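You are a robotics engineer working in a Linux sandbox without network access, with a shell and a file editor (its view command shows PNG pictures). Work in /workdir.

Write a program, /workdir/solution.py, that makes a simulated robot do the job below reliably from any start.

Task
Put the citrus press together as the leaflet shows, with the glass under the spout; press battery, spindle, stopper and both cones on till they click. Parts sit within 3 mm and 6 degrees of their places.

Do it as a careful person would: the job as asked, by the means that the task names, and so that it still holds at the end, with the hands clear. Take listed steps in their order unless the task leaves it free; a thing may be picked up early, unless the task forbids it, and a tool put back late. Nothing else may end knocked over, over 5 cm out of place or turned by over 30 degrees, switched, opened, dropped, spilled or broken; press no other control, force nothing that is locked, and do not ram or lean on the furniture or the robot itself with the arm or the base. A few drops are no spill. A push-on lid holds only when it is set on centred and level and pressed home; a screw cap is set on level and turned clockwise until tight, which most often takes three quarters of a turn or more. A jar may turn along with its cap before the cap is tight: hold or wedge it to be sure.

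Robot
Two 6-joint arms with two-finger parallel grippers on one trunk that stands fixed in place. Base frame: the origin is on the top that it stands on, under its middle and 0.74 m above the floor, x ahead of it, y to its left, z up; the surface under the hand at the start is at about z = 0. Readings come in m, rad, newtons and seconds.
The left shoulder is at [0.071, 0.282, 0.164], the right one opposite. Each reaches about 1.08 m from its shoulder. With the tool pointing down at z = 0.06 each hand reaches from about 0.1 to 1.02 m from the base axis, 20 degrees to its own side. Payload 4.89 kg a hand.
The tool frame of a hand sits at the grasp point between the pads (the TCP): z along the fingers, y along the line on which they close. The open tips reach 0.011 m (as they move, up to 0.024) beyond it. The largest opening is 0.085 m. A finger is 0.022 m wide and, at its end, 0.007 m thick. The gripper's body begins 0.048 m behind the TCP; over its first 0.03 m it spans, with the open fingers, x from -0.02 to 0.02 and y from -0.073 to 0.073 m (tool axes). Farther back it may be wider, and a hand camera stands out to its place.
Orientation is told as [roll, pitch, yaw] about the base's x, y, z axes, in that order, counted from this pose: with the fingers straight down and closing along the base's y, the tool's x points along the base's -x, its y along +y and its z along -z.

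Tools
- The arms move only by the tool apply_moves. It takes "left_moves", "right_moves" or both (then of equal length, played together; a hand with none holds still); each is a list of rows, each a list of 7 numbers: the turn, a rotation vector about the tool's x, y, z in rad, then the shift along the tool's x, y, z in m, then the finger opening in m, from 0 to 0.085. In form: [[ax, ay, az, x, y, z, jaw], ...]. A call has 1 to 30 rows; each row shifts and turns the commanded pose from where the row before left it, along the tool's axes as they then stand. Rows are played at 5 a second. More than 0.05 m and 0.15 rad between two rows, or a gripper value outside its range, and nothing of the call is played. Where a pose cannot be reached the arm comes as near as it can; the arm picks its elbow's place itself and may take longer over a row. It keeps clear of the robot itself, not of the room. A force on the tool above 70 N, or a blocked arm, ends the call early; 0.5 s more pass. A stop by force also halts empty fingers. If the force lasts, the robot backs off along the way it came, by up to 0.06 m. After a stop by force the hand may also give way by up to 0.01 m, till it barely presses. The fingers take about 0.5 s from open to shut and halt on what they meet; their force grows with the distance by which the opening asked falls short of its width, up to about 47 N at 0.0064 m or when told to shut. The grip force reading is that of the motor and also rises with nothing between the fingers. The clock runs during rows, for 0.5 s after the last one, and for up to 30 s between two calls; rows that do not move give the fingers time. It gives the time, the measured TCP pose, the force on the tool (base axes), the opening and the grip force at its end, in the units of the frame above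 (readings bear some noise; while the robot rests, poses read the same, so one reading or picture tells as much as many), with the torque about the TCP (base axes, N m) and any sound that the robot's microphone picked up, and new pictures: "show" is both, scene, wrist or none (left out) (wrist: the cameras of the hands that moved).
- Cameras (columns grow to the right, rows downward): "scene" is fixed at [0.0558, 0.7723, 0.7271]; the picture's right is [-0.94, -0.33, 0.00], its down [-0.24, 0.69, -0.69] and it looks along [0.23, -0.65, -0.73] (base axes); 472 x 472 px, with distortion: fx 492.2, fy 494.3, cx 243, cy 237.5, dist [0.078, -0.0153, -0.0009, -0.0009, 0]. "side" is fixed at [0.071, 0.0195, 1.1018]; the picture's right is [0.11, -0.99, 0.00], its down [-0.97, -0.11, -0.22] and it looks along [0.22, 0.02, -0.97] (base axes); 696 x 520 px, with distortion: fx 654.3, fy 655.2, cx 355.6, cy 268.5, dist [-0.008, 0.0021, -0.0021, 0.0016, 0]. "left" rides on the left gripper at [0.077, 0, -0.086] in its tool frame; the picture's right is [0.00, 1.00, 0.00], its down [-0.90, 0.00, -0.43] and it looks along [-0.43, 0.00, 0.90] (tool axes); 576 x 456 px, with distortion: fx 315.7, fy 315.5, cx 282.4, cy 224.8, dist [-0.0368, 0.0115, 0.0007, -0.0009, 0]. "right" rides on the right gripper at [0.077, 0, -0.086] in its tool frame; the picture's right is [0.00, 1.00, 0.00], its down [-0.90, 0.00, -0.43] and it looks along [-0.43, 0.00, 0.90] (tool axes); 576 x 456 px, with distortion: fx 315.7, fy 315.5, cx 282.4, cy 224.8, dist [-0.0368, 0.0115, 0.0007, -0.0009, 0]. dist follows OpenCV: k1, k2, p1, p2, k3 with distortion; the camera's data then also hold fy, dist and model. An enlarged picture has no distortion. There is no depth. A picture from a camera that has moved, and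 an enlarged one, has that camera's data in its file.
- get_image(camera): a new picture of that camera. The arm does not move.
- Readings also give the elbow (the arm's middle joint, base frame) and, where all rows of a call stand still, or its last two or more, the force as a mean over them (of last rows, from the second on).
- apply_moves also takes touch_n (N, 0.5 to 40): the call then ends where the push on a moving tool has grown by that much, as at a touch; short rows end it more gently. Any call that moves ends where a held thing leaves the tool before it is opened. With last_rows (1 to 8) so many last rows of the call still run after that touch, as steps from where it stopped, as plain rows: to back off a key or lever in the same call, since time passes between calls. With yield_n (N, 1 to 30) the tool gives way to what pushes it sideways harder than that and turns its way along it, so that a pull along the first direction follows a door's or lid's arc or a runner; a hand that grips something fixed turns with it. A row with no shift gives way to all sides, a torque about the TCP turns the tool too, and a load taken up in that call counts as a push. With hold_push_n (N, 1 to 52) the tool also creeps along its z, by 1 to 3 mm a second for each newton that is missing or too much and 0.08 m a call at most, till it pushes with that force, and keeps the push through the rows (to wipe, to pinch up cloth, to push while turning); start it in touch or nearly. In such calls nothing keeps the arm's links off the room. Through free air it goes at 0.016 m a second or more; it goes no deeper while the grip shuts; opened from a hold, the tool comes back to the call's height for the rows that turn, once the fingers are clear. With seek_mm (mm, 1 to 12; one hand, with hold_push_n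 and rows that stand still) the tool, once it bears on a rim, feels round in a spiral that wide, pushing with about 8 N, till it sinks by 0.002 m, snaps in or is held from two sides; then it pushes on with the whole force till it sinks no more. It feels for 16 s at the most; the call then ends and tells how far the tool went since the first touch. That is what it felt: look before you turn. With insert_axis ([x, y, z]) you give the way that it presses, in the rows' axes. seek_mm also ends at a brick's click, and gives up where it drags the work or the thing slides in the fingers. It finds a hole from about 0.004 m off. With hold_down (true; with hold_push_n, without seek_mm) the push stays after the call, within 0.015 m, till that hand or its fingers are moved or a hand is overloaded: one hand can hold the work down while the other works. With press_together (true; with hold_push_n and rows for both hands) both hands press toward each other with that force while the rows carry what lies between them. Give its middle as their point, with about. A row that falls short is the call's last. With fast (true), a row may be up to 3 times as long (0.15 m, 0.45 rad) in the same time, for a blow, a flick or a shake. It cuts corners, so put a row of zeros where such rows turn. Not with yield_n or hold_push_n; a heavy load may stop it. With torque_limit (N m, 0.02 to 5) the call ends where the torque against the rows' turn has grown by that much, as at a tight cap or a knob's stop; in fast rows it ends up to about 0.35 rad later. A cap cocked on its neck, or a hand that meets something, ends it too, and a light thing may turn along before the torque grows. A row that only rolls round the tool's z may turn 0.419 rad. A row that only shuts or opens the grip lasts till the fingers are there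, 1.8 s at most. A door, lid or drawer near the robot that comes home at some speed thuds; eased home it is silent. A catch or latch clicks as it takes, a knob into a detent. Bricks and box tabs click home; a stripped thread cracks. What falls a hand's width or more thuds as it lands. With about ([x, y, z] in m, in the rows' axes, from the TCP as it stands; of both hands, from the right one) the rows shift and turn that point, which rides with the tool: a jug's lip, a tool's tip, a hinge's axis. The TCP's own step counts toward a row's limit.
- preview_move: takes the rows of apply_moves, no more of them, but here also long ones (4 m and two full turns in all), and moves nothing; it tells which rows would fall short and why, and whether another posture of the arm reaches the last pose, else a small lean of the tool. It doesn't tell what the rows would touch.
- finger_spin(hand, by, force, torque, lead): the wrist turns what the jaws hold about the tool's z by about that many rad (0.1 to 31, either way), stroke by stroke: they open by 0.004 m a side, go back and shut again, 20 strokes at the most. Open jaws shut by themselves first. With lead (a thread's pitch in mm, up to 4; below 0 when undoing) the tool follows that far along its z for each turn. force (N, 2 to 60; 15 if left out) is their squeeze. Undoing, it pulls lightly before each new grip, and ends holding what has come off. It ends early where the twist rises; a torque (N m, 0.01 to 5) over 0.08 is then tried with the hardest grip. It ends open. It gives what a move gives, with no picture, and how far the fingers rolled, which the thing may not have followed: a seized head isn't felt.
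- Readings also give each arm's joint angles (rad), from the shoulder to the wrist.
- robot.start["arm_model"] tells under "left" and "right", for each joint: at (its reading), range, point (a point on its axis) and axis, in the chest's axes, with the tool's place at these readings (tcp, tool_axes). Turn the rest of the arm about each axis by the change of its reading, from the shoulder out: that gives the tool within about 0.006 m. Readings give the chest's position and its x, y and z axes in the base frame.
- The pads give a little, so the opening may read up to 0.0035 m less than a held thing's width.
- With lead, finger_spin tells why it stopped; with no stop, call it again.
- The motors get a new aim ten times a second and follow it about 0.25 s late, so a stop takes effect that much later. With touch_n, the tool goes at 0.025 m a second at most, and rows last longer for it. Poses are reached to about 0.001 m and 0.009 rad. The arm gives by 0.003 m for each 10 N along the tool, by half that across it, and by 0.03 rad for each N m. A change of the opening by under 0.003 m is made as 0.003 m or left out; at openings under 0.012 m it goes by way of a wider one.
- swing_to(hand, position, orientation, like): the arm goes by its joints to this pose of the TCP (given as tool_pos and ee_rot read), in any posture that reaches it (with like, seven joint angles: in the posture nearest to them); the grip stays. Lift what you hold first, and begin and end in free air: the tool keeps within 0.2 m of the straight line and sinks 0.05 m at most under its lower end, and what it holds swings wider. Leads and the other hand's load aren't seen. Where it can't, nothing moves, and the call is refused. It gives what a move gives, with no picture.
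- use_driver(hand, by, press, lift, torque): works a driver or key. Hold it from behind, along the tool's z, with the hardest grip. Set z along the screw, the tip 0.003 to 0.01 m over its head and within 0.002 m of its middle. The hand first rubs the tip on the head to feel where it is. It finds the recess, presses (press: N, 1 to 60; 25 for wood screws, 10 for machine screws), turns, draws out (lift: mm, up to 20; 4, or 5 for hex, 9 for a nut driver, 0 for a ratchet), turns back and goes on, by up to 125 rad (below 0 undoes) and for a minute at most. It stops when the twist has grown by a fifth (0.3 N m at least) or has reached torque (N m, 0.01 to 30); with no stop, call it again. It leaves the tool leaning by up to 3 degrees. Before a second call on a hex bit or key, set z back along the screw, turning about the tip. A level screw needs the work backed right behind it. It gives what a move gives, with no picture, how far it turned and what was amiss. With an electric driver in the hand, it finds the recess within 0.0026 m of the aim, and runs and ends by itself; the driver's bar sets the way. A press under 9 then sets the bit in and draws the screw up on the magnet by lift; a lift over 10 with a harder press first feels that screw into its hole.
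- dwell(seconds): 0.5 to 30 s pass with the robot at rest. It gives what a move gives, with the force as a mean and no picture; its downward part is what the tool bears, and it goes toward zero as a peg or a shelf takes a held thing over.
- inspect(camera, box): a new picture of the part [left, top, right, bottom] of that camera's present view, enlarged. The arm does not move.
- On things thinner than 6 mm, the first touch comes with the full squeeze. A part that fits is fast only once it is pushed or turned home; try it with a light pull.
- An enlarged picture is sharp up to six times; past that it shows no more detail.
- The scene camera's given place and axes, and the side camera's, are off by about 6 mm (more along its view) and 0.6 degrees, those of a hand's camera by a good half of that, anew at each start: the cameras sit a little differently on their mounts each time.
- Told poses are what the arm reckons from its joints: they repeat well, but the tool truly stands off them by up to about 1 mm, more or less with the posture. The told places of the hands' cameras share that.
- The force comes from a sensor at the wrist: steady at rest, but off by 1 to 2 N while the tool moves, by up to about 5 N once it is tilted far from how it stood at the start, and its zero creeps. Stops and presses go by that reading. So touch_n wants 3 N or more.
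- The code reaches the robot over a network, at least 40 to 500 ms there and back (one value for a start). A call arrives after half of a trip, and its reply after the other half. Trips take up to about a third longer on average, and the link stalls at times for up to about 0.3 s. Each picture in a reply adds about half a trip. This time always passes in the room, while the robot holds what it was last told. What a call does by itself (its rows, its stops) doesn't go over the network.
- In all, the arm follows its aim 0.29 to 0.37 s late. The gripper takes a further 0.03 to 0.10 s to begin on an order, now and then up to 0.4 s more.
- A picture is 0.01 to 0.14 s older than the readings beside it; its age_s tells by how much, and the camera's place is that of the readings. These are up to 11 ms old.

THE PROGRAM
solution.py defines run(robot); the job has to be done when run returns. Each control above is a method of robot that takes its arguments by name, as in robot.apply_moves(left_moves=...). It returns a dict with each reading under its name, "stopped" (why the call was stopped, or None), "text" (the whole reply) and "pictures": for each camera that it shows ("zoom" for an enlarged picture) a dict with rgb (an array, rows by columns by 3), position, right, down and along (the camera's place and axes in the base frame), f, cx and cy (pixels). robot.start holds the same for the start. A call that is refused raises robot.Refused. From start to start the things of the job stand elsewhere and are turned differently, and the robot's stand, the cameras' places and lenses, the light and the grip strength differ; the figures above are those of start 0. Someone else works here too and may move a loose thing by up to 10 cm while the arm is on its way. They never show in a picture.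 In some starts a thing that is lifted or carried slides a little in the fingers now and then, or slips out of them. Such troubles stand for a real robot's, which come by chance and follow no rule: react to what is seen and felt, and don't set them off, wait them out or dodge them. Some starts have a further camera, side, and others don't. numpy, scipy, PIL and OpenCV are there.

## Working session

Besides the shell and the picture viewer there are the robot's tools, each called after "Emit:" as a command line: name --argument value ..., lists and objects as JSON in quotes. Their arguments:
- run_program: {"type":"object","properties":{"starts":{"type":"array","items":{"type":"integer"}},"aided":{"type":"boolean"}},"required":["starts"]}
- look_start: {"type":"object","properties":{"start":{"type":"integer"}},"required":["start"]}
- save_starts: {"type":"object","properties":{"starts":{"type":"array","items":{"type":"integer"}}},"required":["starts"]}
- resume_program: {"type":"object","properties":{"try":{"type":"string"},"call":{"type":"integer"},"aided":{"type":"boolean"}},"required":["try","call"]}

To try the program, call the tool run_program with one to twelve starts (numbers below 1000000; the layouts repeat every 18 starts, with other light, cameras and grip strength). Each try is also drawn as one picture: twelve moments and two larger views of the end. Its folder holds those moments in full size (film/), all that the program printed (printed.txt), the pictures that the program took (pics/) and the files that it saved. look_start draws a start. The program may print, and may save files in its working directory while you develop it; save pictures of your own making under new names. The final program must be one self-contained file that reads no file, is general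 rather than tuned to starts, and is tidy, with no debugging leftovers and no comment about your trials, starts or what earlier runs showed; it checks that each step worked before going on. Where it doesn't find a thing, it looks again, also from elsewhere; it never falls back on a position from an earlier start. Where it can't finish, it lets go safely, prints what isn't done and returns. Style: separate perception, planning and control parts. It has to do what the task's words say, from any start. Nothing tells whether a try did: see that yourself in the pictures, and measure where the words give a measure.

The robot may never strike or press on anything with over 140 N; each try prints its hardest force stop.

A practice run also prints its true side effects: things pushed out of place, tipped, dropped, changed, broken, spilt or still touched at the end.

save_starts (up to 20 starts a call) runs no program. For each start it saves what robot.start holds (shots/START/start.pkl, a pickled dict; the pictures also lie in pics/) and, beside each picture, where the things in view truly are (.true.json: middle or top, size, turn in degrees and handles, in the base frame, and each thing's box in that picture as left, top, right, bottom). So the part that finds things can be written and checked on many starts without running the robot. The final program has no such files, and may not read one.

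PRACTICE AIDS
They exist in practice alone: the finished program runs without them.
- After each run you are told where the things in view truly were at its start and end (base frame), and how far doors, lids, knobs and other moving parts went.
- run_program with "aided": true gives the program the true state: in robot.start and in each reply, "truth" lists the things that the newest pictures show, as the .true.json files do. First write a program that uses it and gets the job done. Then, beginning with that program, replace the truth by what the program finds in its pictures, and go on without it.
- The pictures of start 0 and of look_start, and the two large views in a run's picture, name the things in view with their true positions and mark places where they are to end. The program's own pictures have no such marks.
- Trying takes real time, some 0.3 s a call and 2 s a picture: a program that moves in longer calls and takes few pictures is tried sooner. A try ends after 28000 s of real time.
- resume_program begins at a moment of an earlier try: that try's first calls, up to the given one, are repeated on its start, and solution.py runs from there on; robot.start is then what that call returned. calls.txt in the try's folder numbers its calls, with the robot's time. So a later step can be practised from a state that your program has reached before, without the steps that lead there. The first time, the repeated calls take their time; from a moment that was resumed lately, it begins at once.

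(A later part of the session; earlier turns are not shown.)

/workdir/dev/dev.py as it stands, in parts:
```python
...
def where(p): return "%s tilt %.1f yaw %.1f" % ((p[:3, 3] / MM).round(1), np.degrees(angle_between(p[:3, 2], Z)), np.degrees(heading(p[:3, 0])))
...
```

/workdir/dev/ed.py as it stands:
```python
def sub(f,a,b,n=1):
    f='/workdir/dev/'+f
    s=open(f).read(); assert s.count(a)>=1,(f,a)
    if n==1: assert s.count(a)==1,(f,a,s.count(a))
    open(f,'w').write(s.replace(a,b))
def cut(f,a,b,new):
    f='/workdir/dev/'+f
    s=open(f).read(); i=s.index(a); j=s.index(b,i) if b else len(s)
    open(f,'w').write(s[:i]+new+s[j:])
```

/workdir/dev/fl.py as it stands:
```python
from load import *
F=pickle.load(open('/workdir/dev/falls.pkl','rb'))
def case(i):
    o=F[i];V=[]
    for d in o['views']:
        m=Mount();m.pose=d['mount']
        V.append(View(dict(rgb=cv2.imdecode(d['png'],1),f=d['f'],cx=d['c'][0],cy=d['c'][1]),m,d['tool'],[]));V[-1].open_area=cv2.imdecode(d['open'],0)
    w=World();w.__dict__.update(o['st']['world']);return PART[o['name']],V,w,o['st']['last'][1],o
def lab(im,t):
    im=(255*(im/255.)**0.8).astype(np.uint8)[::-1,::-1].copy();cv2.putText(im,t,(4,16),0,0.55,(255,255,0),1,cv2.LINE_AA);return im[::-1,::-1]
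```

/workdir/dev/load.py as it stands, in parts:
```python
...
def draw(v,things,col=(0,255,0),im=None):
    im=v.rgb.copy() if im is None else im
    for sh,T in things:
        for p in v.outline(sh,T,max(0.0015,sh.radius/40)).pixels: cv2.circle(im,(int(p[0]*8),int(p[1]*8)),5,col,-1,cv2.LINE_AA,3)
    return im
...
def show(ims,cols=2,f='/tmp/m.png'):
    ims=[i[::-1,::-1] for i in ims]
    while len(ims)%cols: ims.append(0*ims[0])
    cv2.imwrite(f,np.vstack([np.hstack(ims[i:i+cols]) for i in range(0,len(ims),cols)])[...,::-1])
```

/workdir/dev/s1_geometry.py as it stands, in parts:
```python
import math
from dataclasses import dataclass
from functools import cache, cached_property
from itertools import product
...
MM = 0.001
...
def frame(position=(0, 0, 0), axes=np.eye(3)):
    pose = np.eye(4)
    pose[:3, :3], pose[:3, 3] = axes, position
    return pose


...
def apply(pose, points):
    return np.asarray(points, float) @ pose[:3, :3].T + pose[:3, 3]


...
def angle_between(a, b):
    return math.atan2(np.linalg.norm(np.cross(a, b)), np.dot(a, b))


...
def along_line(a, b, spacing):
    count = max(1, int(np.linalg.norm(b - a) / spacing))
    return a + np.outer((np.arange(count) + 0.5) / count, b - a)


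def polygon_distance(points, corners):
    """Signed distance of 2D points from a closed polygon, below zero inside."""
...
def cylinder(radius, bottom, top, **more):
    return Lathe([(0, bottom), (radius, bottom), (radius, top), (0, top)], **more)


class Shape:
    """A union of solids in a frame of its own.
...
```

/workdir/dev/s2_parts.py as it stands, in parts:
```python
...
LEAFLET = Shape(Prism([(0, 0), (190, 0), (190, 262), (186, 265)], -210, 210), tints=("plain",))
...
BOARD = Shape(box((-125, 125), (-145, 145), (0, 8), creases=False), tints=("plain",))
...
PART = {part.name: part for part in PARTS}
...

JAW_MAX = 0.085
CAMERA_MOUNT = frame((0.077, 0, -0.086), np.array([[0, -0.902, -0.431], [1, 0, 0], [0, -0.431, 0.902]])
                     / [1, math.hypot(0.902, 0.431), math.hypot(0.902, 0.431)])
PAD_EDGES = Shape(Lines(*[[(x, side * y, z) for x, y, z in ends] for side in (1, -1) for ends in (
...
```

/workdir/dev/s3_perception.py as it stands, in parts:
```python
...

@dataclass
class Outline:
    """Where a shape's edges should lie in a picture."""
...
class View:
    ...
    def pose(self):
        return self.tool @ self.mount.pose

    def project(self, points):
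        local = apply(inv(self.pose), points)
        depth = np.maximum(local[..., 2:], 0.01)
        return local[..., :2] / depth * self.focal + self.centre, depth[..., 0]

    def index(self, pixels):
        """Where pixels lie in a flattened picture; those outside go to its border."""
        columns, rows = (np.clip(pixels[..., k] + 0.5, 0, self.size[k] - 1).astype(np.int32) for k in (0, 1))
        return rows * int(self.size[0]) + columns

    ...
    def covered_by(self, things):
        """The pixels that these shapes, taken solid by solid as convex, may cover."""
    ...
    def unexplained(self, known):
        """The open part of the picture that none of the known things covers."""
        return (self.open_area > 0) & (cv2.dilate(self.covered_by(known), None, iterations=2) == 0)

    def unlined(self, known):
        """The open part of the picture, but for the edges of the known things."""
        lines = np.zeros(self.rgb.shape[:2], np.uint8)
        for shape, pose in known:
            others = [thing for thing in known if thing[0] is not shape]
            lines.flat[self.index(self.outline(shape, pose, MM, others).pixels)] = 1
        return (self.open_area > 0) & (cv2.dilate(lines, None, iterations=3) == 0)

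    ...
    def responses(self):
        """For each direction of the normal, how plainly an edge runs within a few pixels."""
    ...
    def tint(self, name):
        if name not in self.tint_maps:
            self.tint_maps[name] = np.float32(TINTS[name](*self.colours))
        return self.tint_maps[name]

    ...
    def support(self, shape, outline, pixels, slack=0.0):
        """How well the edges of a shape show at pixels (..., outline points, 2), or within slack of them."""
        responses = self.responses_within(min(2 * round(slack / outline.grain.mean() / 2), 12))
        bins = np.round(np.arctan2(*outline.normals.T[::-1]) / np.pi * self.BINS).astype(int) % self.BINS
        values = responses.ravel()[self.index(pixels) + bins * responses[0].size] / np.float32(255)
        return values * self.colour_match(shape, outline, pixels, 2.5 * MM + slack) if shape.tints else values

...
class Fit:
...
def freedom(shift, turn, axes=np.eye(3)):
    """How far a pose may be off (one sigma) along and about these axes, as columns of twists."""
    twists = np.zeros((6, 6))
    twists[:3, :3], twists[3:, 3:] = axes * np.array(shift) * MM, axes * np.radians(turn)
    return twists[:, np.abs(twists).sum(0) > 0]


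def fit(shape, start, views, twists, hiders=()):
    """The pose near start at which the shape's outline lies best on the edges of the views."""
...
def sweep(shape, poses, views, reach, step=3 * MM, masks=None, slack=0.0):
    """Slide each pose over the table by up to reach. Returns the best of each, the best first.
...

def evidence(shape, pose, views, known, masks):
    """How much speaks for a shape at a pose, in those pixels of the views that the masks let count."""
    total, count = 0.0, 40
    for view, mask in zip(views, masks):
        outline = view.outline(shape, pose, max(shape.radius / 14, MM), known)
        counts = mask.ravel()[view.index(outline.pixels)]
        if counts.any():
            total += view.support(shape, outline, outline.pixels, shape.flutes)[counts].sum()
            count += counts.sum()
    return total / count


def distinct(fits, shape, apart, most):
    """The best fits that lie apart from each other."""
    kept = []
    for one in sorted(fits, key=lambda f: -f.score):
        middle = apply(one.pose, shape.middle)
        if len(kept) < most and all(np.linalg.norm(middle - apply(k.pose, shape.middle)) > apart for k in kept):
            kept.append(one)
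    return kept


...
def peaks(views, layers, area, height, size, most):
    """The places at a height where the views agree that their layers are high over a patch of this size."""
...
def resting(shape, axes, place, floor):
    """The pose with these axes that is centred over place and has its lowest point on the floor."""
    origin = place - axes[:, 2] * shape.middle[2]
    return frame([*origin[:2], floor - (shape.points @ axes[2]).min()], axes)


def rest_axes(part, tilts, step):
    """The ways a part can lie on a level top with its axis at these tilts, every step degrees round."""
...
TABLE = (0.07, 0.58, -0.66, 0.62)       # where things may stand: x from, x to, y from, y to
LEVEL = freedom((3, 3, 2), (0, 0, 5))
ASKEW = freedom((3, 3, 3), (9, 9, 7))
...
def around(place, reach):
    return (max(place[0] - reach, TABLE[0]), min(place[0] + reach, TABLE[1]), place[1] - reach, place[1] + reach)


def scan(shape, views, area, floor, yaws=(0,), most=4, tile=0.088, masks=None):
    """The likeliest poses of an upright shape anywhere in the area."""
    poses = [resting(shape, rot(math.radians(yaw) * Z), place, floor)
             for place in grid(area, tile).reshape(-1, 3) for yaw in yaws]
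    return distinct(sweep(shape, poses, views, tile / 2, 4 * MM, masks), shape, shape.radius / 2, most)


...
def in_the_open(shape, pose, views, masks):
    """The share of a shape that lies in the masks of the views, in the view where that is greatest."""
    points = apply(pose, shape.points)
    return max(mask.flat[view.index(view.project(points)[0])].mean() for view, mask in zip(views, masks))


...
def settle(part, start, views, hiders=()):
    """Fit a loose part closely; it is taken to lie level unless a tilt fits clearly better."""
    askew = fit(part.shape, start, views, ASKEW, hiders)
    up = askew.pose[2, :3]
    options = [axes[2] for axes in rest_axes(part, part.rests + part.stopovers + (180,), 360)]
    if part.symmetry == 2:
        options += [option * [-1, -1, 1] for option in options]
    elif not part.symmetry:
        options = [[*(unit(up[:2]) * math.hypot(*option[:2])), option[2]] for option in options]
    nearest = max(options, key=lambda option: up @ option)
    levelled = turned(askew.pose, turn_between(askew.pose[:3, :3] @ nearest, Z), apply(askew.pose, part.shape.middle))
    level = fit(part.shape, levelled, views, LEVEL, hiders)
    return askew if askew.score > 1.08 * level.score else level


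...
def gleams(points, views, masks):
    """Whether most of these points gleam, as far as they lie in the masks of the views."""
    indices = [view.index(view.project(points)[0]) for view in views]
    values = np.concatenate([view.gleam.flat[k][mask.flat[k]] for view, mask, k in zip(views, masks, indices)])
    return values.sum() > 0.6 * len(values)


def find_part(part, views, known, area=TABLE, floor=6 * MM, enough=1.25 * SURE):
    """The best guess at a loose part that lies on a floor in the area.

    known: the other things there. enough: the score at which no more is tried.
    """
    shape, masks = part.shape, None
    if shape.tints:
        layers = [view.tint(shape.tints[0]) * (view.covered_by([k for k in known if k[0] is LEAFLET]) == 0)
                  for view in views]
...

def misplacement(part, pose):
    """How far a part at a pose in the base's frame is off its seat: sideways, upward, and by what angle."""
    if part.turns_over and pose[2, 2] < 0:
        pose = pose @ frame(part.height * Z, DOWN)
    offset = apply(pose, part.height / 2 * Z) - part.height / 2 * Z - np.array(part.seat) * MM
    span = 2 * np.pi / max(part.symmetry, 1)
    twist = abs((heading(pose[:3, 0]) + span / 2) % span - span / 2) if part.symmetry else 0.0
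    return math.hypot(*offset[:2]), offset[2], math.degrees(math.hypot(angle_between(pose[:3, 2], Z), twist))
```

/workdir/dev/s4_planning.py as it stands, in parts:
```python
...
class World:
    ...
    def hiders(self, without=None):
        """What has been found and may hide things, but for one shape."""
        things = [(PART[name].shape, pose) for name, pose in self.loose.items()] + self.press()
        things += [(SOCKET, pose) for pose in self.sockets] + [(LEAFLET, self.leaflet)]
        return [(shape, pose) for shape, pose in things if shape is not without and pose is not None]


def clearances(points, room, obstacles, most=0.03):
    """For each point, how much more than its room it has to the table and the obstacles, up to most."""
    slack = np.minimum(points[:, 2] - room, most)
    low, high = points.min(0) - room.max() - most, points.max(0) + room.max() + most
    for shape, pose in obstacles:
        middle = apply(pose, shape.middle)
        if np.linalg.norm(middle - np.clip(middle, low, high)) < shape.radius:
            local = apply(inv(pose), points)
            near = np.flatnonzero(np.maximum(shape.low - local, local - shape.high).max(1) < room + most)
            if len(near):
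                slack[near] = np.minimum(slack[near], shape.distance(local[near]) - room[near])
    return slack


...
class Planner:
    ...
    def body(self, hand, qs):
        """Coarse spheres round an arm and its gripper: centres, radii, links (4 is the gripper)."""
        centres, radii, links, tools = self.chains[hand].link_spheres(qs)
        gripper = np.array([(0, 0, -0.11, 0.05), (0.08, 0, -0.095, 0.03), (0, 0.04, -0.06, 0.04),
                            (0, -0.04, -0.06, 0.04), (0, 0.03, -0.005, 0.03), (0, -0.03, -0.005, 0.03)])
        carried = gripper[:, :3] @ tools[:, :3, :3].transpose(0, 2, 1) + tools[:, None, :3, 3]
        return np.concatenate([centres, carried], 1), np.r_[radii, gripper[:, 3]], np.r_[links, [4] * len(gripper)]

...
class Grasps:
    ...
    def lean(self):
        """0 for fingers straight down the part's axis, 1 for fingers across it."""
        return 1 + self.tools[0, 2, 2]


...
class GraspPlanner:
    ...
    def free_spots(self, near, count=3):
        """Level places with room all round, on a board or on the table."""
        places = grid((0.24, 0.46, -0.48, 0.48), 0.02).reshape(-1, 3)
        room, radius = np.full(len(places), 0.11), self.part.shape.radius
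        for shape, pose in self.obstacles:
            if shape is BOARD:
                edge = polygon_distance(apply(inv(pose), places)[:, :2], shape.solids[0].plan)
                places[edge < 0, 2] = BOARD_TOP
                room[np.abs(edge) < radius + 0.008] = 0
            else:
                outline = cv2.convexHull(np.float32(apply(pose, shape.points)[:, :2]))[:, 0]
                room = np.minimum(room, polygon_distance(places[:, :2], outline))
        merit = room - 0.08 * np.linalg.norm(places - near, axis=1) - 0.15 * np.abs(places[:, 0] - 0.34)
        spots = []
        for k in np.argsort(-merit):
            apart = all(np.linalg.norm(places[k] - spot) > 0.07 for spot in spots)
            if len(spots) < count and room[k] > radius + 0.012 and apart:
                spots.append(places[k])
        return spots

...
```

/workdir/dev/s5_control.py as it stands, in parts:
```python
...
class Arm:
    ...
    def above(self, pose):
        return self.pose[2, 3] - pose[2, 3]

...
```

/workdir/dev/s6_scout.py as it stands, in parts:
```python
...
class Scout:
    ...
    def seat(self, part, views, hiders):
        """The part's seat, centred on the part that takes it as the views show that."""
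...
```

```bash
sort -k2,2 -k1,1n /tmp/g0.txt /tmp/g1.txt | sed 's/ old / /; s/ new / > /' | paste - - - 
```

```text
4 battery 0.60/0.59 > 0.60 = 2s	15 battery 0.57/0.56 > 0.57 = 4s	21 battery 0.47/0.41 > 0.47 = 4s
27 battery 0.67/0.62 > 0.67 = 4s	45 battery 0.25/0.16 > 0.53 DIFF 24mm 90 tilt 90 4s	49 battery 0.63/0.61 > 0.63 = 4s
55 battery 0.46/0.47 > 0.46 = 4s	67 battery 0.60/0.65 > 0.60 = 4s	78 battery 0.58/0.57 > 0.58 = 4s
91 battery 0.60/0.59 > 0.60 = 6s	98 battery 0.37/0.00 > 0.62 = 24s	9 collector 0.84/0.81 > 0.85 DIFF 31mm 0 tilt 0 9s
20 collector 0.08/0.19 > 0.42 DIFF 231mm 62 tilt 118 17s	26 collector 0.77/0.82 > 0.80 DIFF 26mm 0 tilt 7 16s	32 collector 0.77/0.71 > 0.79 DIFF 31mm 0 tilt 8 12s
54 collector 0.39/0.40 > 0.50 DIFF 56mm 0 tilt 23 17s	60 collector 0.86/0.86 > 0.87 DIFF 17mm 0 tilt 0 11s	72 collector 0.78/0.81 > 0.80 = 16s
85 collector 0.77/0.71 > 0.84 DIFF 29mm 0 tilt 0 7s	96 collector 0.01/0.00 > 0.83 DIFF 292mm 90 tilt 90 41s	100 collector 0.34/0.00 > 0.85 DIFF 734mm 180 tilt 0 44s
0 drip dish 0.82/0.69 > 0.82 = 7s	1 drip dish 0.76/0.72 > 0.61 DIFF 162mm 55 tilt 55 7s	5 drip dish 0.77/0.69 > 0.77 = 8s
16 drip dish 0.82/0.71 > 0.82 = 10s	22 drip dish 0.79/0.70 > 0.79 = 11s	28 drip dish 0.80/0.62 > 0.80 DIFF 6mm 168 tilt 168 15s
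41 drip dish 0.83/0.70 > 0.83 = 14s	42 drip dish 0.78/0.59 > 0.79 = 12s	43 drip dish 0.75/0.71 > 0.75 = 11s
46 drip dish 0.72/0.63 > 0.75 DIFF 2mm 178 tilt 2 9s	50 drip dish 0.82/0.72 > 0.83 = 14s	56 drip dish 0.82/0.69 > 0.82 = 11s
68 drip dish 0.81/0.68 > 0.81 = 10s	79 drip dish 0.70/0.62 > 0.70 = 10s	80 drip dish 0.81/0.66 > 0.81 = 10s
92 drip dish 0.79/0.70 > 0.79 = 14s	99 drip dish 0.79/0.00 > 0.79 = 36s	14 dust cove 0.58/0.66 > 0.59 = 14s
37 dust cove 0.58/0.66 > 0.59 = 10s	40 dust cove 0.59/0.65 > 0.59 = 9s	66 dust cove 0.41/0.36 > 0.34 DIFF 34mm 109 tilt 65 12s
77 dust cove 0.48/0.48 > 0.65 DIFF 28mm 156 tilt 146 15s	90 dust cove 0.08/0.71 > 0.57 DIFF 217mm 143 tilt 146 10s	2 glass 0.55/0.44 > 0.55 = 6s
6 glass 0.41/0.37 > 0.41 = 11s	17 glass 0.60/0.56 > 0.60 = 9s	23 glass 0.67/0.57 > 0.67 = 12s
29 glass 0.38/0.36 > 0.46 DIFF 356mm 145 tilt 146 11s	47 glass 0.70/0.69 > 0.70 = 9s	51 glass 0.63/0.62 > 0.63 = 10s
57 glass 0.39/0.33 > 0.42 DIFF 212mm 137 tilt 63 11s	69 glass 0.53/0.54 > 0.54 DIFF 250mm 143 tilt 143 9s	81 glass 0.61/0.56 > 0.61 = 10s
82 glass 0.60/0.58 > 0.60 = 11s	93 glass 0.58/0.54 > 0.58 = 13s	13 large con 0.63/0.58 > 0.63 = 9s
36 large con 0.60/0.62 > 0.00 DIFF 521mm 0 tilt 0 2s	44 large con 0.77/0.77 > 0.77 = 2s	65 large con 0.74/0.71 > 0.74 = 3s
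76 large con 0.54/0.43 > 0.62 DIFF 9mm 21 tilt 0 7s	89 large con 0.03/0.28 > 0.04 DIFF 4mm 18 tilt 38 5s	8 seal ring 0.78/0.61 > 0.78 = 2s
19 seal ring 0.77/0.67 > 0.77 = 3s	25 seal ring 0.69/0.62 > 0.70 = 2s	31 seal ring 0.70/0.56 > 0.66 = 3s
39 seal ring 0.79/0.66 > 0.73 = 2s	53 seal ring 0.71/0.63 > 0.71 = 4s	59 seal ring 0.70/0.61 > 0.70 = 3s
71 seal ring 0.76/0.63 > 0.76 = 2s	84 seal ring 0.37/0.31 > 0.71 DIFF 12mm 101 tilt 91 4s	101 seal ring 0.00/0.00 > 0.65 DIFF 495mm 90 tilt 90 10s
11 sieve 0.83/0.75 > 0.83 = 16s	34 sieve 0.76/0.63 > 0.76 = 13s	62 sieve 0.80/0.71 > 0.81 = 14s
63 sieve 0.83/0.76 > 0.83 = 13s	74 sieve 0.83/0.67 > 0.83 = 12s	87 sieve 0.71/0.66 > 0.71 = 17s
12 small con 0.71/0.76 > 0.71 = 3s	35 small con 0.71/0.72 > 0.71 = 3s	64 small con 0.74/0.70 > 0.74 = 3s
75 small con 0.00/0.44 > 0.54 DIFF 160mm 94 tilt 83 8s	88 small con 0.38/0.43 > 0.51 DIFF 12mm 42 tilt 138 3s	3 spindle 0.60/0.61 > 0.61 = 3s
7 spindle 0.00/0.00 > 0.39 DIFF 543mm 96 tilt 96 2s	18 spindle 0.65/0.67 > 0.66 = 5s	24 spindle 0.57/0.50 > 0.57 = 3s
30 spindle 0.49/0.56 > 0.50 = 11s	38 spindle 0.52/0.61 > 0.52 = 5s	48 spindle 0.50/0.41 > 0.50 = 5s
52 spindle 0.53/0.47 > 0.52 = 7s	58 spindle 0.56/0.43 > 0.56 = 6s	70 spindle 0.58/0.63 > 0.58 = 10s
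83 spindle 0.54/0.55 > 0.54 = 5s	94 spindle 0.08/0.28 > 0.42 DIFF 151mm 96 tilt 96 14s	95 spindle 0.41/0.00 > 0.41 = 25s
102 spindle 0.00/0.00 > 0.43 DIFF 368mm 96 tilt 96 24s	10 stopper 0.64/0.62 > 0.65 = 3s	33 stopper 0.76/0.78 > 0.76 = 3s
61 stopper 0.69/0.65 > 0.68 = 3s	73 stopper 0.70/0.66 > 0.70 = 2s	86 stopper 0.67/0.65 > 0.68 = 3s
97 stopper 0.31/0.00 > 0.36 DIFF 9mm 91 tilt 90 9s		
```

```bash
cd /workdir/dev; ./r gs.py v 46 28 29 57 69 36 2>&1 | awk '/old/{print; n=0; next} n++<4' | sed 's/  */ /g' | cut -c1-150; grep -i -A16 "at the end\|truly" ../runs/030_start78/calls.txt | head -5
```

```text
 0.59 [ 265.47 -366.89 16.01] tilt 20.0 yaw 60.0 -> 0.75/0.60 n733 [ 266.55 -366.3 9.43] tilt 2.0 yaw 60.6 room -3
 0.59 [ 268.47 -364.89 16.01] tilt 20.0 yaw 60.0 -> 0.75/0.60 n734 [ 266.54 -366.32 9.4 ] tilt 2.0 yaw 60.0 room -3
 0.58 [ 265.56 -367.01 5. ] tilt 0.0 yaw 0.0 -> 0.75/0.60 n732 [ 266.53 -366.32 9.41] tilt 2.0 yaw -0.0 room -3
 0.58 [ 266.56 -369.01 5. ] tilt 0.0 yaw 0.0 -> 0.75/0.60 n733 [ 266.53 -366.32 9.41] tilt 2.0 yaw -0.0 room -3
46 drip dish old 0.72/0.63 new 0.75 DIFF 2mm 178 tilt 2 9s
 0.67 [ 285.66 -294.72 5. ] tilt 0.0 yaw 0.0 -> 0.80/0.62 n752 [ 285.27 -293.29 8.22] tilt 0.0 yaw 0.0 room 8
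 0.66 [ 284.66 -295.72 5. ] tilt 0.0 yaw 0.0 -> 0.80/0.62 n752 [ 285.27 -293.3 8.22] tilt 0.0 yaw 0.0 room 8
 0.66 [ 287.66 -294.72 5. ] tilt 0.0 yaw 0.0 -> 0.80/0.62 n752 [ 285.27 -293.3 8.22] tilt 0.0 yaw 0.0 room 8
 0.65 [ 284.74 -292.6 28.19] tilt 160.0 yaw -60.0 -> 0.80/0.67 n286 [ 285.08 -294.98 27.17] tilt 167.5 yaw -60.3 room 8
28 drip dish old 0.80/0.62 new 0.80 DIFF 6mm 168 tilt 168 15s
 0.38 [430.36 84.64 77.72] tilt 140.0 yaw 90.0 -> 0.46/0.47 n225 [426.6 80.19 82.02] tilt 145.6 yaw 90.0 room 7
 0.34 [426.36 38.62 21.71] tilt 40.0 yaw 90.0 -> 0.46/0.36 n206 [426.33 40.18 20.04] tilt 44.5 yaw 90.0 room 2
 0.34 [418.36 83.64 77.72] tilt 140.0 yaw 90.0 -> 0.45/0.45 n209 [419.67 80.69 81.64] tilt 145.6 yaw 90.0 room 7
 0.30 [429.6 100.46 64.88] tilt 120.0 yaw 84.0 -> 0.46/0.42 n153 [427. 93.64 75.94] tilt 136.1 yaw 84.8 room 5
29 glass old 0.38/0.36 new 0.46 DIFF 356mm 145 tilt 146 12s
 0.39 [325.51 -71.95 30.99] tilt 88.5 yaw 180.0 -> 0.39/0.33 n543 [325.37 -70.22 30.81] tilt 87.2 yaw -179.2 room 1
 0.36 [249.94 -71.95 30.99] tilt 88.5 yaw 0.0 -> 0.31/0.18 n576 [245.7 -73.39 31.68] tilt 88.5 yaw 1.7 room -1
 0.35 [324.98 -71.95 44.81] tilt 100.0 yaw -0.0 -> 0.39/0.33 n543 [325.37 -70.22 30.82] tilt 87.2 yaw -176.9 room 1
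 0.35 [254.47 -67.95 44.81] tilt 100.0 yaw 180.0 -> 0.33/0.21 n581 [252.97 -75.6 36.17] tilt 94.9 yaw 178.0 room -1
57 glass old 0.39/0.33 new 0.42 DIFF 212mm 137 tilt 63 11s
 0.32 [ 190.75 -334.62 77.72] tilt 140.0 yaw 180.0 -> 0.54/0.83 n116 [ 192.32 -334.56 77.94] tilt 142.6 yaw 180.0 room 4
 0.26 [ 240.78 -334.62 21.71] tilt 40.0 yaw 180.0 -> 0.28/0.44 n96 [ 242.01 -335.28 18.31] tilt 37.6 yaw 180.0 room 2
 0.25 [ 269.77 -180.6 77.72] tilt 140.0 yaw 90.0 -> 0.24/0.21 n295 [ 267.07 -183.1 77.29] tilt 143.6 yaw 90.0 room 3
 0.25 [ 408.06 -239.3 27.52] tilt 60.0 yaw -8.0 -> 0.07/0.17 n476 [ 414.15 -242.62 24.75] tilt 58.3 yaw -7.7 room -15
69 glass old 0.53/0.54 new 0.54 DIFF 250mm 143 tilt 143 9s
 0.47 [ 373.02 -366. 5. ] tilt 0.0 yaw 0.0 -> 0.60/0.62 n246 [ 371.31 -365.03 7.77] tilt 0.0 yaw 0.0 room -7
 0.43 [ 368.92 -365.11 14.85] tilt 20.0 yaw 60.0 -> 0.59/0.62 n243 [ 371.3 -364.98 7.81] tilt 0.0 yaw 60.2 room -8
 0.39 [ 373.12 -365.11 14.85] tilt 20.0 yaw 120.0 -> 0.59/0.62 n244 [ 371.31 -365.03 7.77] tilt 0.0 yaw 119.7 room -7
 0.34 [ 386.93 -369.45 37.48] tilt 120.0 yaw -48.0 -> 0.34/0.31 n241 [ 383.88 -369.1 32.33] tilt 130.7 yaw -47.8 room -11
36 large con old 0.60/0.62 new 0.00 DIFF 521mm 0 tilt 0 2s
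```

View /tmp/m.png

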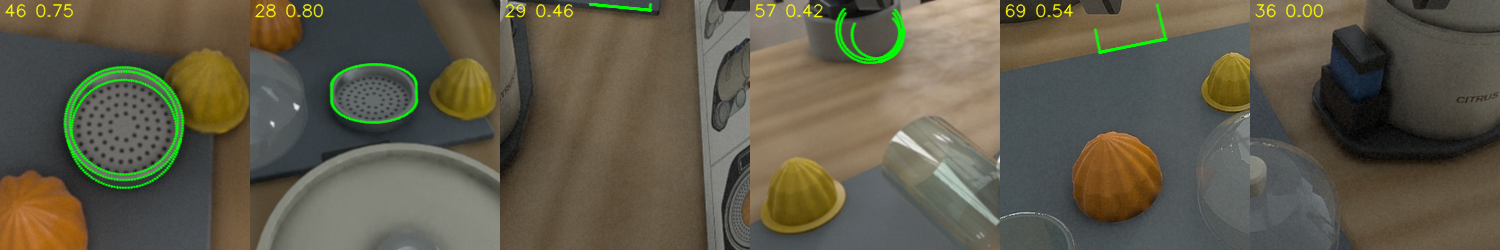

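```bash
cd /workdir/dev; cat > /tmp/e3.py <<'E'
from ed import *
# clearances goes to the geometry
s=open('/workdir/dev/s4_planning.py').read()
a=s.index('def clearances(');b=s.index('@dataclass\nclass Transfer')
code=s[a:b];open('/workdir/dev/s4_planning.py','w').write(s[:a]+s[b:])
g=open('/workdir/dev/s1_geometry.py').read().rstrip('\n')+'\n\n\n'+code.rstrip('\n')+'''


def hull(points):
    """The convex outline of points as seen from above."""
    return cv2.convexHull(np.float32(points[:, :2]))[:, 0]
'''
open('/workdir/dev/s1_geometry.py','w').write(g)
sub('s1_geometry.py','from dataclasses import dataclass\n','from dataclasses import dataclass, replace\n')
sub('s4_planning.py','''                outline = cv2.convexHull(np.float32(apply(pose, shape.points)[:, :2]))[:, 0]
                room = np.minimum(room, polygon_distance(places[:, :2], outline))''','''                room = np.minimum(room, polygon_distance(places[:, :2], hull(apply(pose, shape.points))))''')
f='s3_perception.py'
cut(f,'def evidence(','def distinct(','')
cut(f,'def find_part(','def misplacement(','''def likely_places(part, views, known, masks, area, floor, size):
    """Where in the area the views show a part's colour, its gleam or else many edges."""
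    shape = part.shape
    if shape.tints:
        alike = [k for k in known if k[0] is LEAFLET or k[0].tints[:1] == shape.tints[:1]]
        layers = [view.tint(shape.tints[0]) * (view.covered_by(alike) == 0) for view in views]
    else:
        layers = [np.float32(view.gleam if part.shiny else (view.responses.max(0) / 255) ** 3) * mask
                  for view, mask in zip(views, masks)]
    return peaks(views, layers, area, floor + min(part.height, size) / 2, size, 3 if shape.tints else 8)


def find_part(part, views, known):
    """The best guess at a part that lies on the table as it is usually laid out."""
    shape = part.shape
    masks = None if shape.tints else [view.unexplained(known) for view in views]
    places = likely_places(part, views, known, masks, TABLE, GROUND, 0.022)
    if part.rests[0] == 0:
        places = ([f.pose[:3, 3] for f in scan(shape, views, TABLE, GROUND, masks=masks)] if masks else []) + places
        places = places[:4]

    def plausible(pose):
        return (abs(apply(pose, shape.points)[:, 2].min() - GROUND) < 11 * MM
                and (masks is None or in_the_open(shape, pose, views, masks) > 0.6)
                and (not part.shiny or gleams(apply(pose, along_line(0 * Z, part.height * Z, 3 * MM)), views, masks)))

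    starts, best = [], Fit(frame(), 0.0)
    for place, tilt in product(places, part.rests):
        poses = [resting(shape, axes, place, GROUND) for axes in rest_axes(part, [tilt], 15)]
        starts += sweep(shape, poses, views, 15 * MM, masks=masks)[:2]
    starts = sorted((f for f in starts if plausible(f.pose)), key=lambda f: -f.score)
    for start in starts[:5]:
        if start.score > 0.6 * starts[0].score:
            found = settle(part, start.pose, views, known)
            found.score += 0.1 * part.shiny
            if found.score > best.score and plausible(found.pose):
                best = found
    return best


def is_steady(shape, pose, things):
    """Whether a shape could lie so: borne by the table or by these things, and not inside them."""
    points = apply(pose, shape.points)
    room = clearances(points, np.zeros(len(points)), things)
    if not -6 * MM < room.min() < 6 * MM:
        return False
    return polygon_distance(apply(pose, shape.middle)[None, :2], hull(points[room < 6 * MM]))[0] < 5 * MM


class Search:
    """A search for a part that may lie any way up. Its fits are scored by the edges that nothing known accounts for.

    known: the things that may hide it. boards: their poses.
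    """

    def __init__(self, part, views, known, boards):
        self.part, self.views, self.known = part, views, known
        self.body = replace(part, shape=Shape(part.shape.solids[0]), symmetry=0) if part.symmetry == 1 else part
        self.things = known + [(BOARD, pose) for pose in boards]
        self.unlined = [view.unlined(self.things) for view in views]
        self.best = Fit(frame(), 0.0)

    @cached_property
    def ways(self):
        """Axes that cover all the ways in which the part may lie or lean."""
        part, found = self.body, []
        steady = {*part.rests, *part.upsets}
        for tilt in [*steady, *(t for t in range(0, 181, 20) if all(abs(t - other) > 9 for other in steady))]:
            if tilt <= 90 or not part.turns_over:
                count = 18 if part.symmetry else max(round(18 * math.sin(math.radians(tilt))), 1)
                found += rest_axes(part, [tilt], 360 // count)
        return found

    def evidence(self, pose):
        shape, total, count = self.body.shape, 0.0, 120
        for view, mask in zip(self.views, self.unlined):
            outline = view.outline(shape, pose, max(shape.radius / 14, MM), self.known)
            counts = mask.ravel()[view.index(outline.pixels)]
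            if counts.any():
                total += view.support(shape, outline, outline.pixels, shape.flutes)[counts].sum()
                count += counts.sum()
        return total / count * (1 if is_steady(shape, pose, self.things) else 0.75)

    def consider(self, pose, bias=1.0):
        self.best = max(self.best, Fit(pose, bias * self.evidence(pose)), key=lambda f: f.score)

    def refine(self, start):
        rough = fit(self.body.shape, start, self.views, freedom((4, 4, 5), (11, 11, 11)), self.known)
        self.consider(settle(self.body, rough.pose, self.views, self.known).pose)

    def try_places(self, places, masks):
        """Try every way of lying near each of these places, which are at the heights of their floors."""
        shape, starts = self.body.shape, []
        for place in places:
            poses = [resting(shape, axes, place, place[2]) for axes in self.ways]
            starts += sweep(shape, poses, self.views, 0.02 if shape.tints else 0.04, 4 * MM, masks, shape.radius / 14)[:4]
        for start in sorted(starts, key=lambda f: -f.score)[:10]:
            self.refine(start.pose)

    def on_table(self, area):
        shape = self.body.shape
        masks = self.unlined if shape.tints else [mask & view.unexplained(self.known)
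                                                  for view, mask in zip(self.views, self.unlined)]
        size = 0.022 if shape.tints or self.part.shiny else shape.radius
        places = likely_places(self.body, self.views, self.known, masks, area, GROUND, size)
        self.try_places([np.array([*place[:2], GROUND]) for place in places], masks)

    def on_top(self, middles):
        """Look round the middles of raised floors."""
        places = middles
        if self.body.shape.tints:
            places = [np.array([*place[:2], middle[2]]) for middle in middles for place in
                      likely_places(self.body, self.views, self.known, None, around(middle, 0.05), middle[2], 0.022)]
        self.try_places(places, self.unlined)


''')
sub(f,'''LEVEL = freedom(''','''GROUND = 6 * MM                         # near enough the height of the table, the boards and the base's foot
LEVEL = freedom(''')
sub(f,'''    options = [axes[2] for axes in rest_axes(part, part.rests + part.stopovers + (180,), 360)]''','''    options = [axes[2] for axes in rest_axes(part, part.rests + part.stopovers + (180,), 360)]''')
f='s2_parts.py'
sub(f,'''JAW_MAX = 0.085
''','''JAW_MAX = 0.085
PEDESTALS = Shape(*(cylinder(66, 0, 200, centre=(71, y)) for y in (282, -282)))
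''')
E
./r /tmp/e3.py; cat > gs.py <<'E'
from fl import *
def floors(w):
    top=max([PART[name].seat[2]+3 for name in ("collector","sieve") if name in w.fitted]+[100])
    return list(apply(w.base,np.array([(0,0,top),(0,0,top+12),(100,0,21 if "glass" in w.fitted else 14)])*MM))
ims=[]
for i in map(int,sys.argv[2:]):
    p,V,w,place,o=case(i);w.loose.pop(p.name,None);t0=time.time();wide=len(V)>3
    S=Search(p,V,w.hiders()+[(PEDESTALS,frame())],w.boards)
    if sys.argv[1]=='v':
        c=S.consider;S.consider=lambda pose:(print('   %.2f'%S.evidence(pose),is_steady(S.body.shape,pose,S.things),where(pose)),c(pose))
    S.on_table(TABLE if wide else around(place,0.2))
    if S.best.score<0.5 and (wide or np.linalg.norm(w.base[:2,3]-place[:2])<0.2): S.on_top(floors(w))
    f=S.best;m=S.body.shape.middle
    d=np.linalg.norm(apply(o['old'],m)-apply(f.pose,m))/MM;a=np.degrees(angle_between(o['old'][:3,2],f.pose[:3,2]))
    print(i,p.name[:9],'%.2f>%.2f'%(S.evidence(o['old']),f.score)+' u'[not is_steady(S.body.shape,f.pose,S.things)],'=' if d<4 and (a<8 or a>172 and p.turns_over) else 'DIFF %.0f %.0f t%.0f'%(d,a,np.degrees(angle_between(Z,f.pose[:3,2]))),'%.0fs'%(time.time()-t0),flush=True)
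    m=apply(f.pose,m);v=min(V,key=lambda v:np.linalg.norm(v.project(m)[0]-v.size/2));c=np.clip(v.project(m)[0],125,v.size-125).astype(int)
    ims.append(lab(draw(v,[(S.body.shape,f.pose)])[c[1]-125:c[1]+125,c[0]-125:c[0]+125],'%d %.2f'%(i,f.score)))
show(ims,min(6,len(ims)))
E
(./r gs.py q $(seq 0 2 102) > /tmp/g0.txt 2>&1 &  ./r gs.py q $(seq 1 2 102) > /tmp/g1.txt 2>&1; wait); sort -k2,2 -k1,1n /tmp/g0.txt /tmp/g1.txt | paste - - - -
```

```text
4 battery 0.50>0.50  = 4s	15 battery 0.46>0.46  = 2s	21 battery 0.35>0.37  DIFF 12 180 t90 3s	27 battery 0.55>0.55  = 4s
45 battery 0.15>0.42  DIFF 24 90 t90 4s	49 battery 0.51>0.51  = 4s	55 battery 0.37>0.37  = 4s	67 battery 0.49>0.49  = 4s
78 battery 0.46>0.46  = 4s	91 battery 0.48>0.48  = 6s	98 battery 0.32>0.56  = 12s	9 collector 0.78>0.78  = 5s
20 collector 0.03>0.23u DIFF 63 180 t0 19s	26 collector 0.67>0.69  = 8s	32 collector 0.70>0.71  = 7s	54 collector 0.22>0.23u DIFF 228 22 t0 19s
60 collector 0.79>0.79  = 8s	72 collector 0.52>0.52u = 10s	85 collector 0.76>0.76  = 6s	96 collector 0.00>0.78  DIFF 307 90 t90 26s
100 collector 0.29>0.79  DIFF 724 180 t0 29s	0 drip dish 0.74>0.74  = 8s	1 drip dish 0.63>0.63  = 13s	5 drip dish 0.68>0.68  = 11s
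16 drip dish 0.73>0.74  = 8s	22 drip dish 0.71>0.71  = 11s	28 drip dish 0.72>0.72  = 12s	41 drip dish 0.74>0.74  = 13s
42 drip dish 0.70>0.70  = 11s	43 drip dish 0.67>0.67  = 9s	46 drip dish 0.57>0.67  DIFF 2 178 t2 8s	50 drip dish 0.75>0.75  = 5s
56 drip dish 0.75>0.75  = 10s	68 drip dish 0.72>0.72  = 11s	79 drip dish 0.63>0.63  = 8s	80 drip dish 0.73>0.73  = 8s
92 drip dish 0.70>0.70  = 9s	99 drip dish 0.75>0.75  = 17s	14 dust cove 0.43>0.43  = 10s	37 dust cove 0.45>0.45  = 8s
40 dust cove 0.46>0.46  = 10s	66 dust cove 0.27>0.40  DIFF 14 22 t146 16s	77 dust cove 0.24>0.46  DIFF 28 156 t146 20s	90 dust cove 0.04>0.42  DIFF 217 143 t146 15s
2 glass 0.49>0.49  = 11s	6 glass 0.35>0.35  = 13s	17 glass 0.54>0.54  = 9s	23 glass 0.59>0.59  = 8s
29 glass 0.32>0.31  = 13s	47 glass 0.62>0.62  = 8s	51 glass 0.56>0.56  = 11s	57 glass 0.35>0.34  = 13s
69 glass 0.47>0.47  = 10s	81 glass 0.53>0.53  = 9s	82 glass 0.53>0.53  = 11s	93 glass 0.50>0.50  = 7s
13 large con 0.46>0.46  = 6s	36 large con 0.34>0.34u = 3s	44 large con 0.60>0.60  = 4s	65 large con 0.57>0.57  = 3s
76 large con 0.38>0.43  DIFF 17 21 t0 6s	89 large con 0.01>0.02  DIFF 17 99 t116 6s	8 seal ring 0.68>0.68  = 2s	19 seal ring 0.68>0.68  = 3s
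25 seal ring 0.60>0.60  = 2s	31 seal ring 0.59>0.58  = 2s	39 seal ring 0.67>0.64  = 2s	53 seal ring 0.58>0.59  = 4s
59 seal ring 0.60>0.60  = 2s	71 seal ring 0.66>0.67  = 2s	84 seal ring 0.30>0.58  DIFF 12 101 t91 2s	101 seal ring 0.00>0.55  DIFF 495 89 t89 5s
11 sieve 0.75>0.76  = 7s	34 sieve 0.69>0.69  = 10s	62 sieve 0.72>0.72  = 14s	63 sieve 0.77>0.77  = 10s
74 sieve 0.75>0.75  = 6s	87 sieve 0.61>0.61  = 9s	12 small con 0.58>0.58  = 2s	35 small con 0.55>0.55  = 2s
64 small con 0.61>0.61  = 4s	75 small con 0.00>0.39  DIFF 160 94 t83 11s	88 small con 0.24>0.35  DIFF 28 138 t42 4s	3 spindle 0.47>0.48  = 4s
7 spindle 0.00>0.17  DIFF 543 177 t177 4s	18 spindle 0.52>0.53  = 6s	24 spindle 0.45>0.45  = 6s	30 spindle 0.36>0.36  = 11s
38 spindle 0.42>0.42  = 6s	48 spindle 0.39>0.39  = 10s	52 spindle 0.43>0.43  = 5s	58 spindle 0.44>0.45  = 8s
70 spindle 0.41>0.41  = 11s	83 spindle 0.43>0.43  = 7s	94 spindle 0.04>0.34  DIFF 151 97 t96 16s	95 spindle 0.33>0.35  DIFF 6 6 t96 28s
102 spindle 0.00>0.36  DIFF 368 96 t96 27s	10 stopper 0.49>0.49  = 3s	33 stopper 0.59>0.59  = 2s	61 stopper 0.56>0.56  = 2s
73 stopper 0.57>0.57  = 3s	86 stopper 0.55>0.55  = 2s	97 stopper 0.25>0.30  DIFF 9 91 t90 12s	
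```

```bash
cd /workdir/dev; ./r gs.py v 21 88 7 72 36 76 2>&1 | sed 's/  */ /g' | cut -c1-100 | awk '/>/{print; next} {k=$1; if(!(k in s)) print; s[k]=1}' | head -60
```

```text
 0.37 True [394.7 266.02 21.49] tilt 90.0 yaw 134.2
 0.35 True [358.2 303.33 21.33] tilt 90.0 yaw -45.7
21 battery 0.35>0.37 DIFF 12 180 t90 4s
 0.28 True [ 350.19 -205.66 34.2 ] tilt 137.6 yaw 83.8
 0.29 True [ 350.19 -205.67 34.2 ] tilt 137.7 yaw 84.9
 0.21 True [ 350.85 -213.47 28.95] tilt 98.1 yaw 100.6
 0.23 False [ 350.12 -207.64 32.2 ] tilt 11.7 yaw 178.0
 0.12 False [ 350.9 -195.58 50.76] tilt 128.3 yaw 62.1
 0.22 False [ 350.13 -207.63 32.27] tilt 11.9 yaw -0.4
88 small con 0.24>0.35 DIFF 28 138 t42 5s
 0.11 False [ 535.27 -117.89 53.83] tilt 137.1 yaw 59.7
 0.14 True [ 532.75 -132.38 65.26] tilt 163.7 yaw 59.9
 0.15 False [ 526.3 -131.03 2.92] tilt 57.0 yaw -96.1
 0.17 True [ 520.23 -152.65 64.49] tilt 177.1 yaw -180.0
 0.05 False [ 547.97 -555.63 19.32] tilt 96.0 yaw -99.7
 0.07 True [ 553.44 -533.1 16.9 ] tilt 96.0 yaw -100.6
 0.01 True [ 547.61 -533.42 66.73] tilt 174.5 yaw 179.8
 0.06 False [ 475.49 -497.3 18.82] tilt 96.0 yaw 78.2
7 spindle 0.00>0.17 DIFF 543 177 t177 5s
 0.52 False [384.15 39.88 18.15] tilt 11.3 yaw -180.0
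 0.42 False [377.4 39.31 51.14] tilt 168.2 yaw 121.5
 0.43 False [377.44 39.34 51.08] tilt 168.3 yaw 179.8
 0.08 False [349.22 18.31 75.78] tilt 180.0 yaw 63.1
 0.16 False [360.15 28.81 50.07] tilt 0.0 yaw -114.1
72 collector 0.52>0.52u = 10s
 0.34 False [ 371.31 -365.03 7.77] tilt 0.0 yaw 0.0
36 large con 0.34>0.34u = 2s
 0.33 False [ 401.41 -170.53 -2.82] tilt 8.7 yaw 0.2
 0.31 False [ 398.23 -169.25 9.14] tilt 14.5 yaw -179.4
 0.10 True [ 342.9 -136.38 154.95] tilt 105.1 yaw -140.6
 0.02 True [ 339.52 -116.74 159.45] tilt 90.7 yaw -121.8
76 large con 0.38>0.43 DIFF 17 21 t0 7s
```

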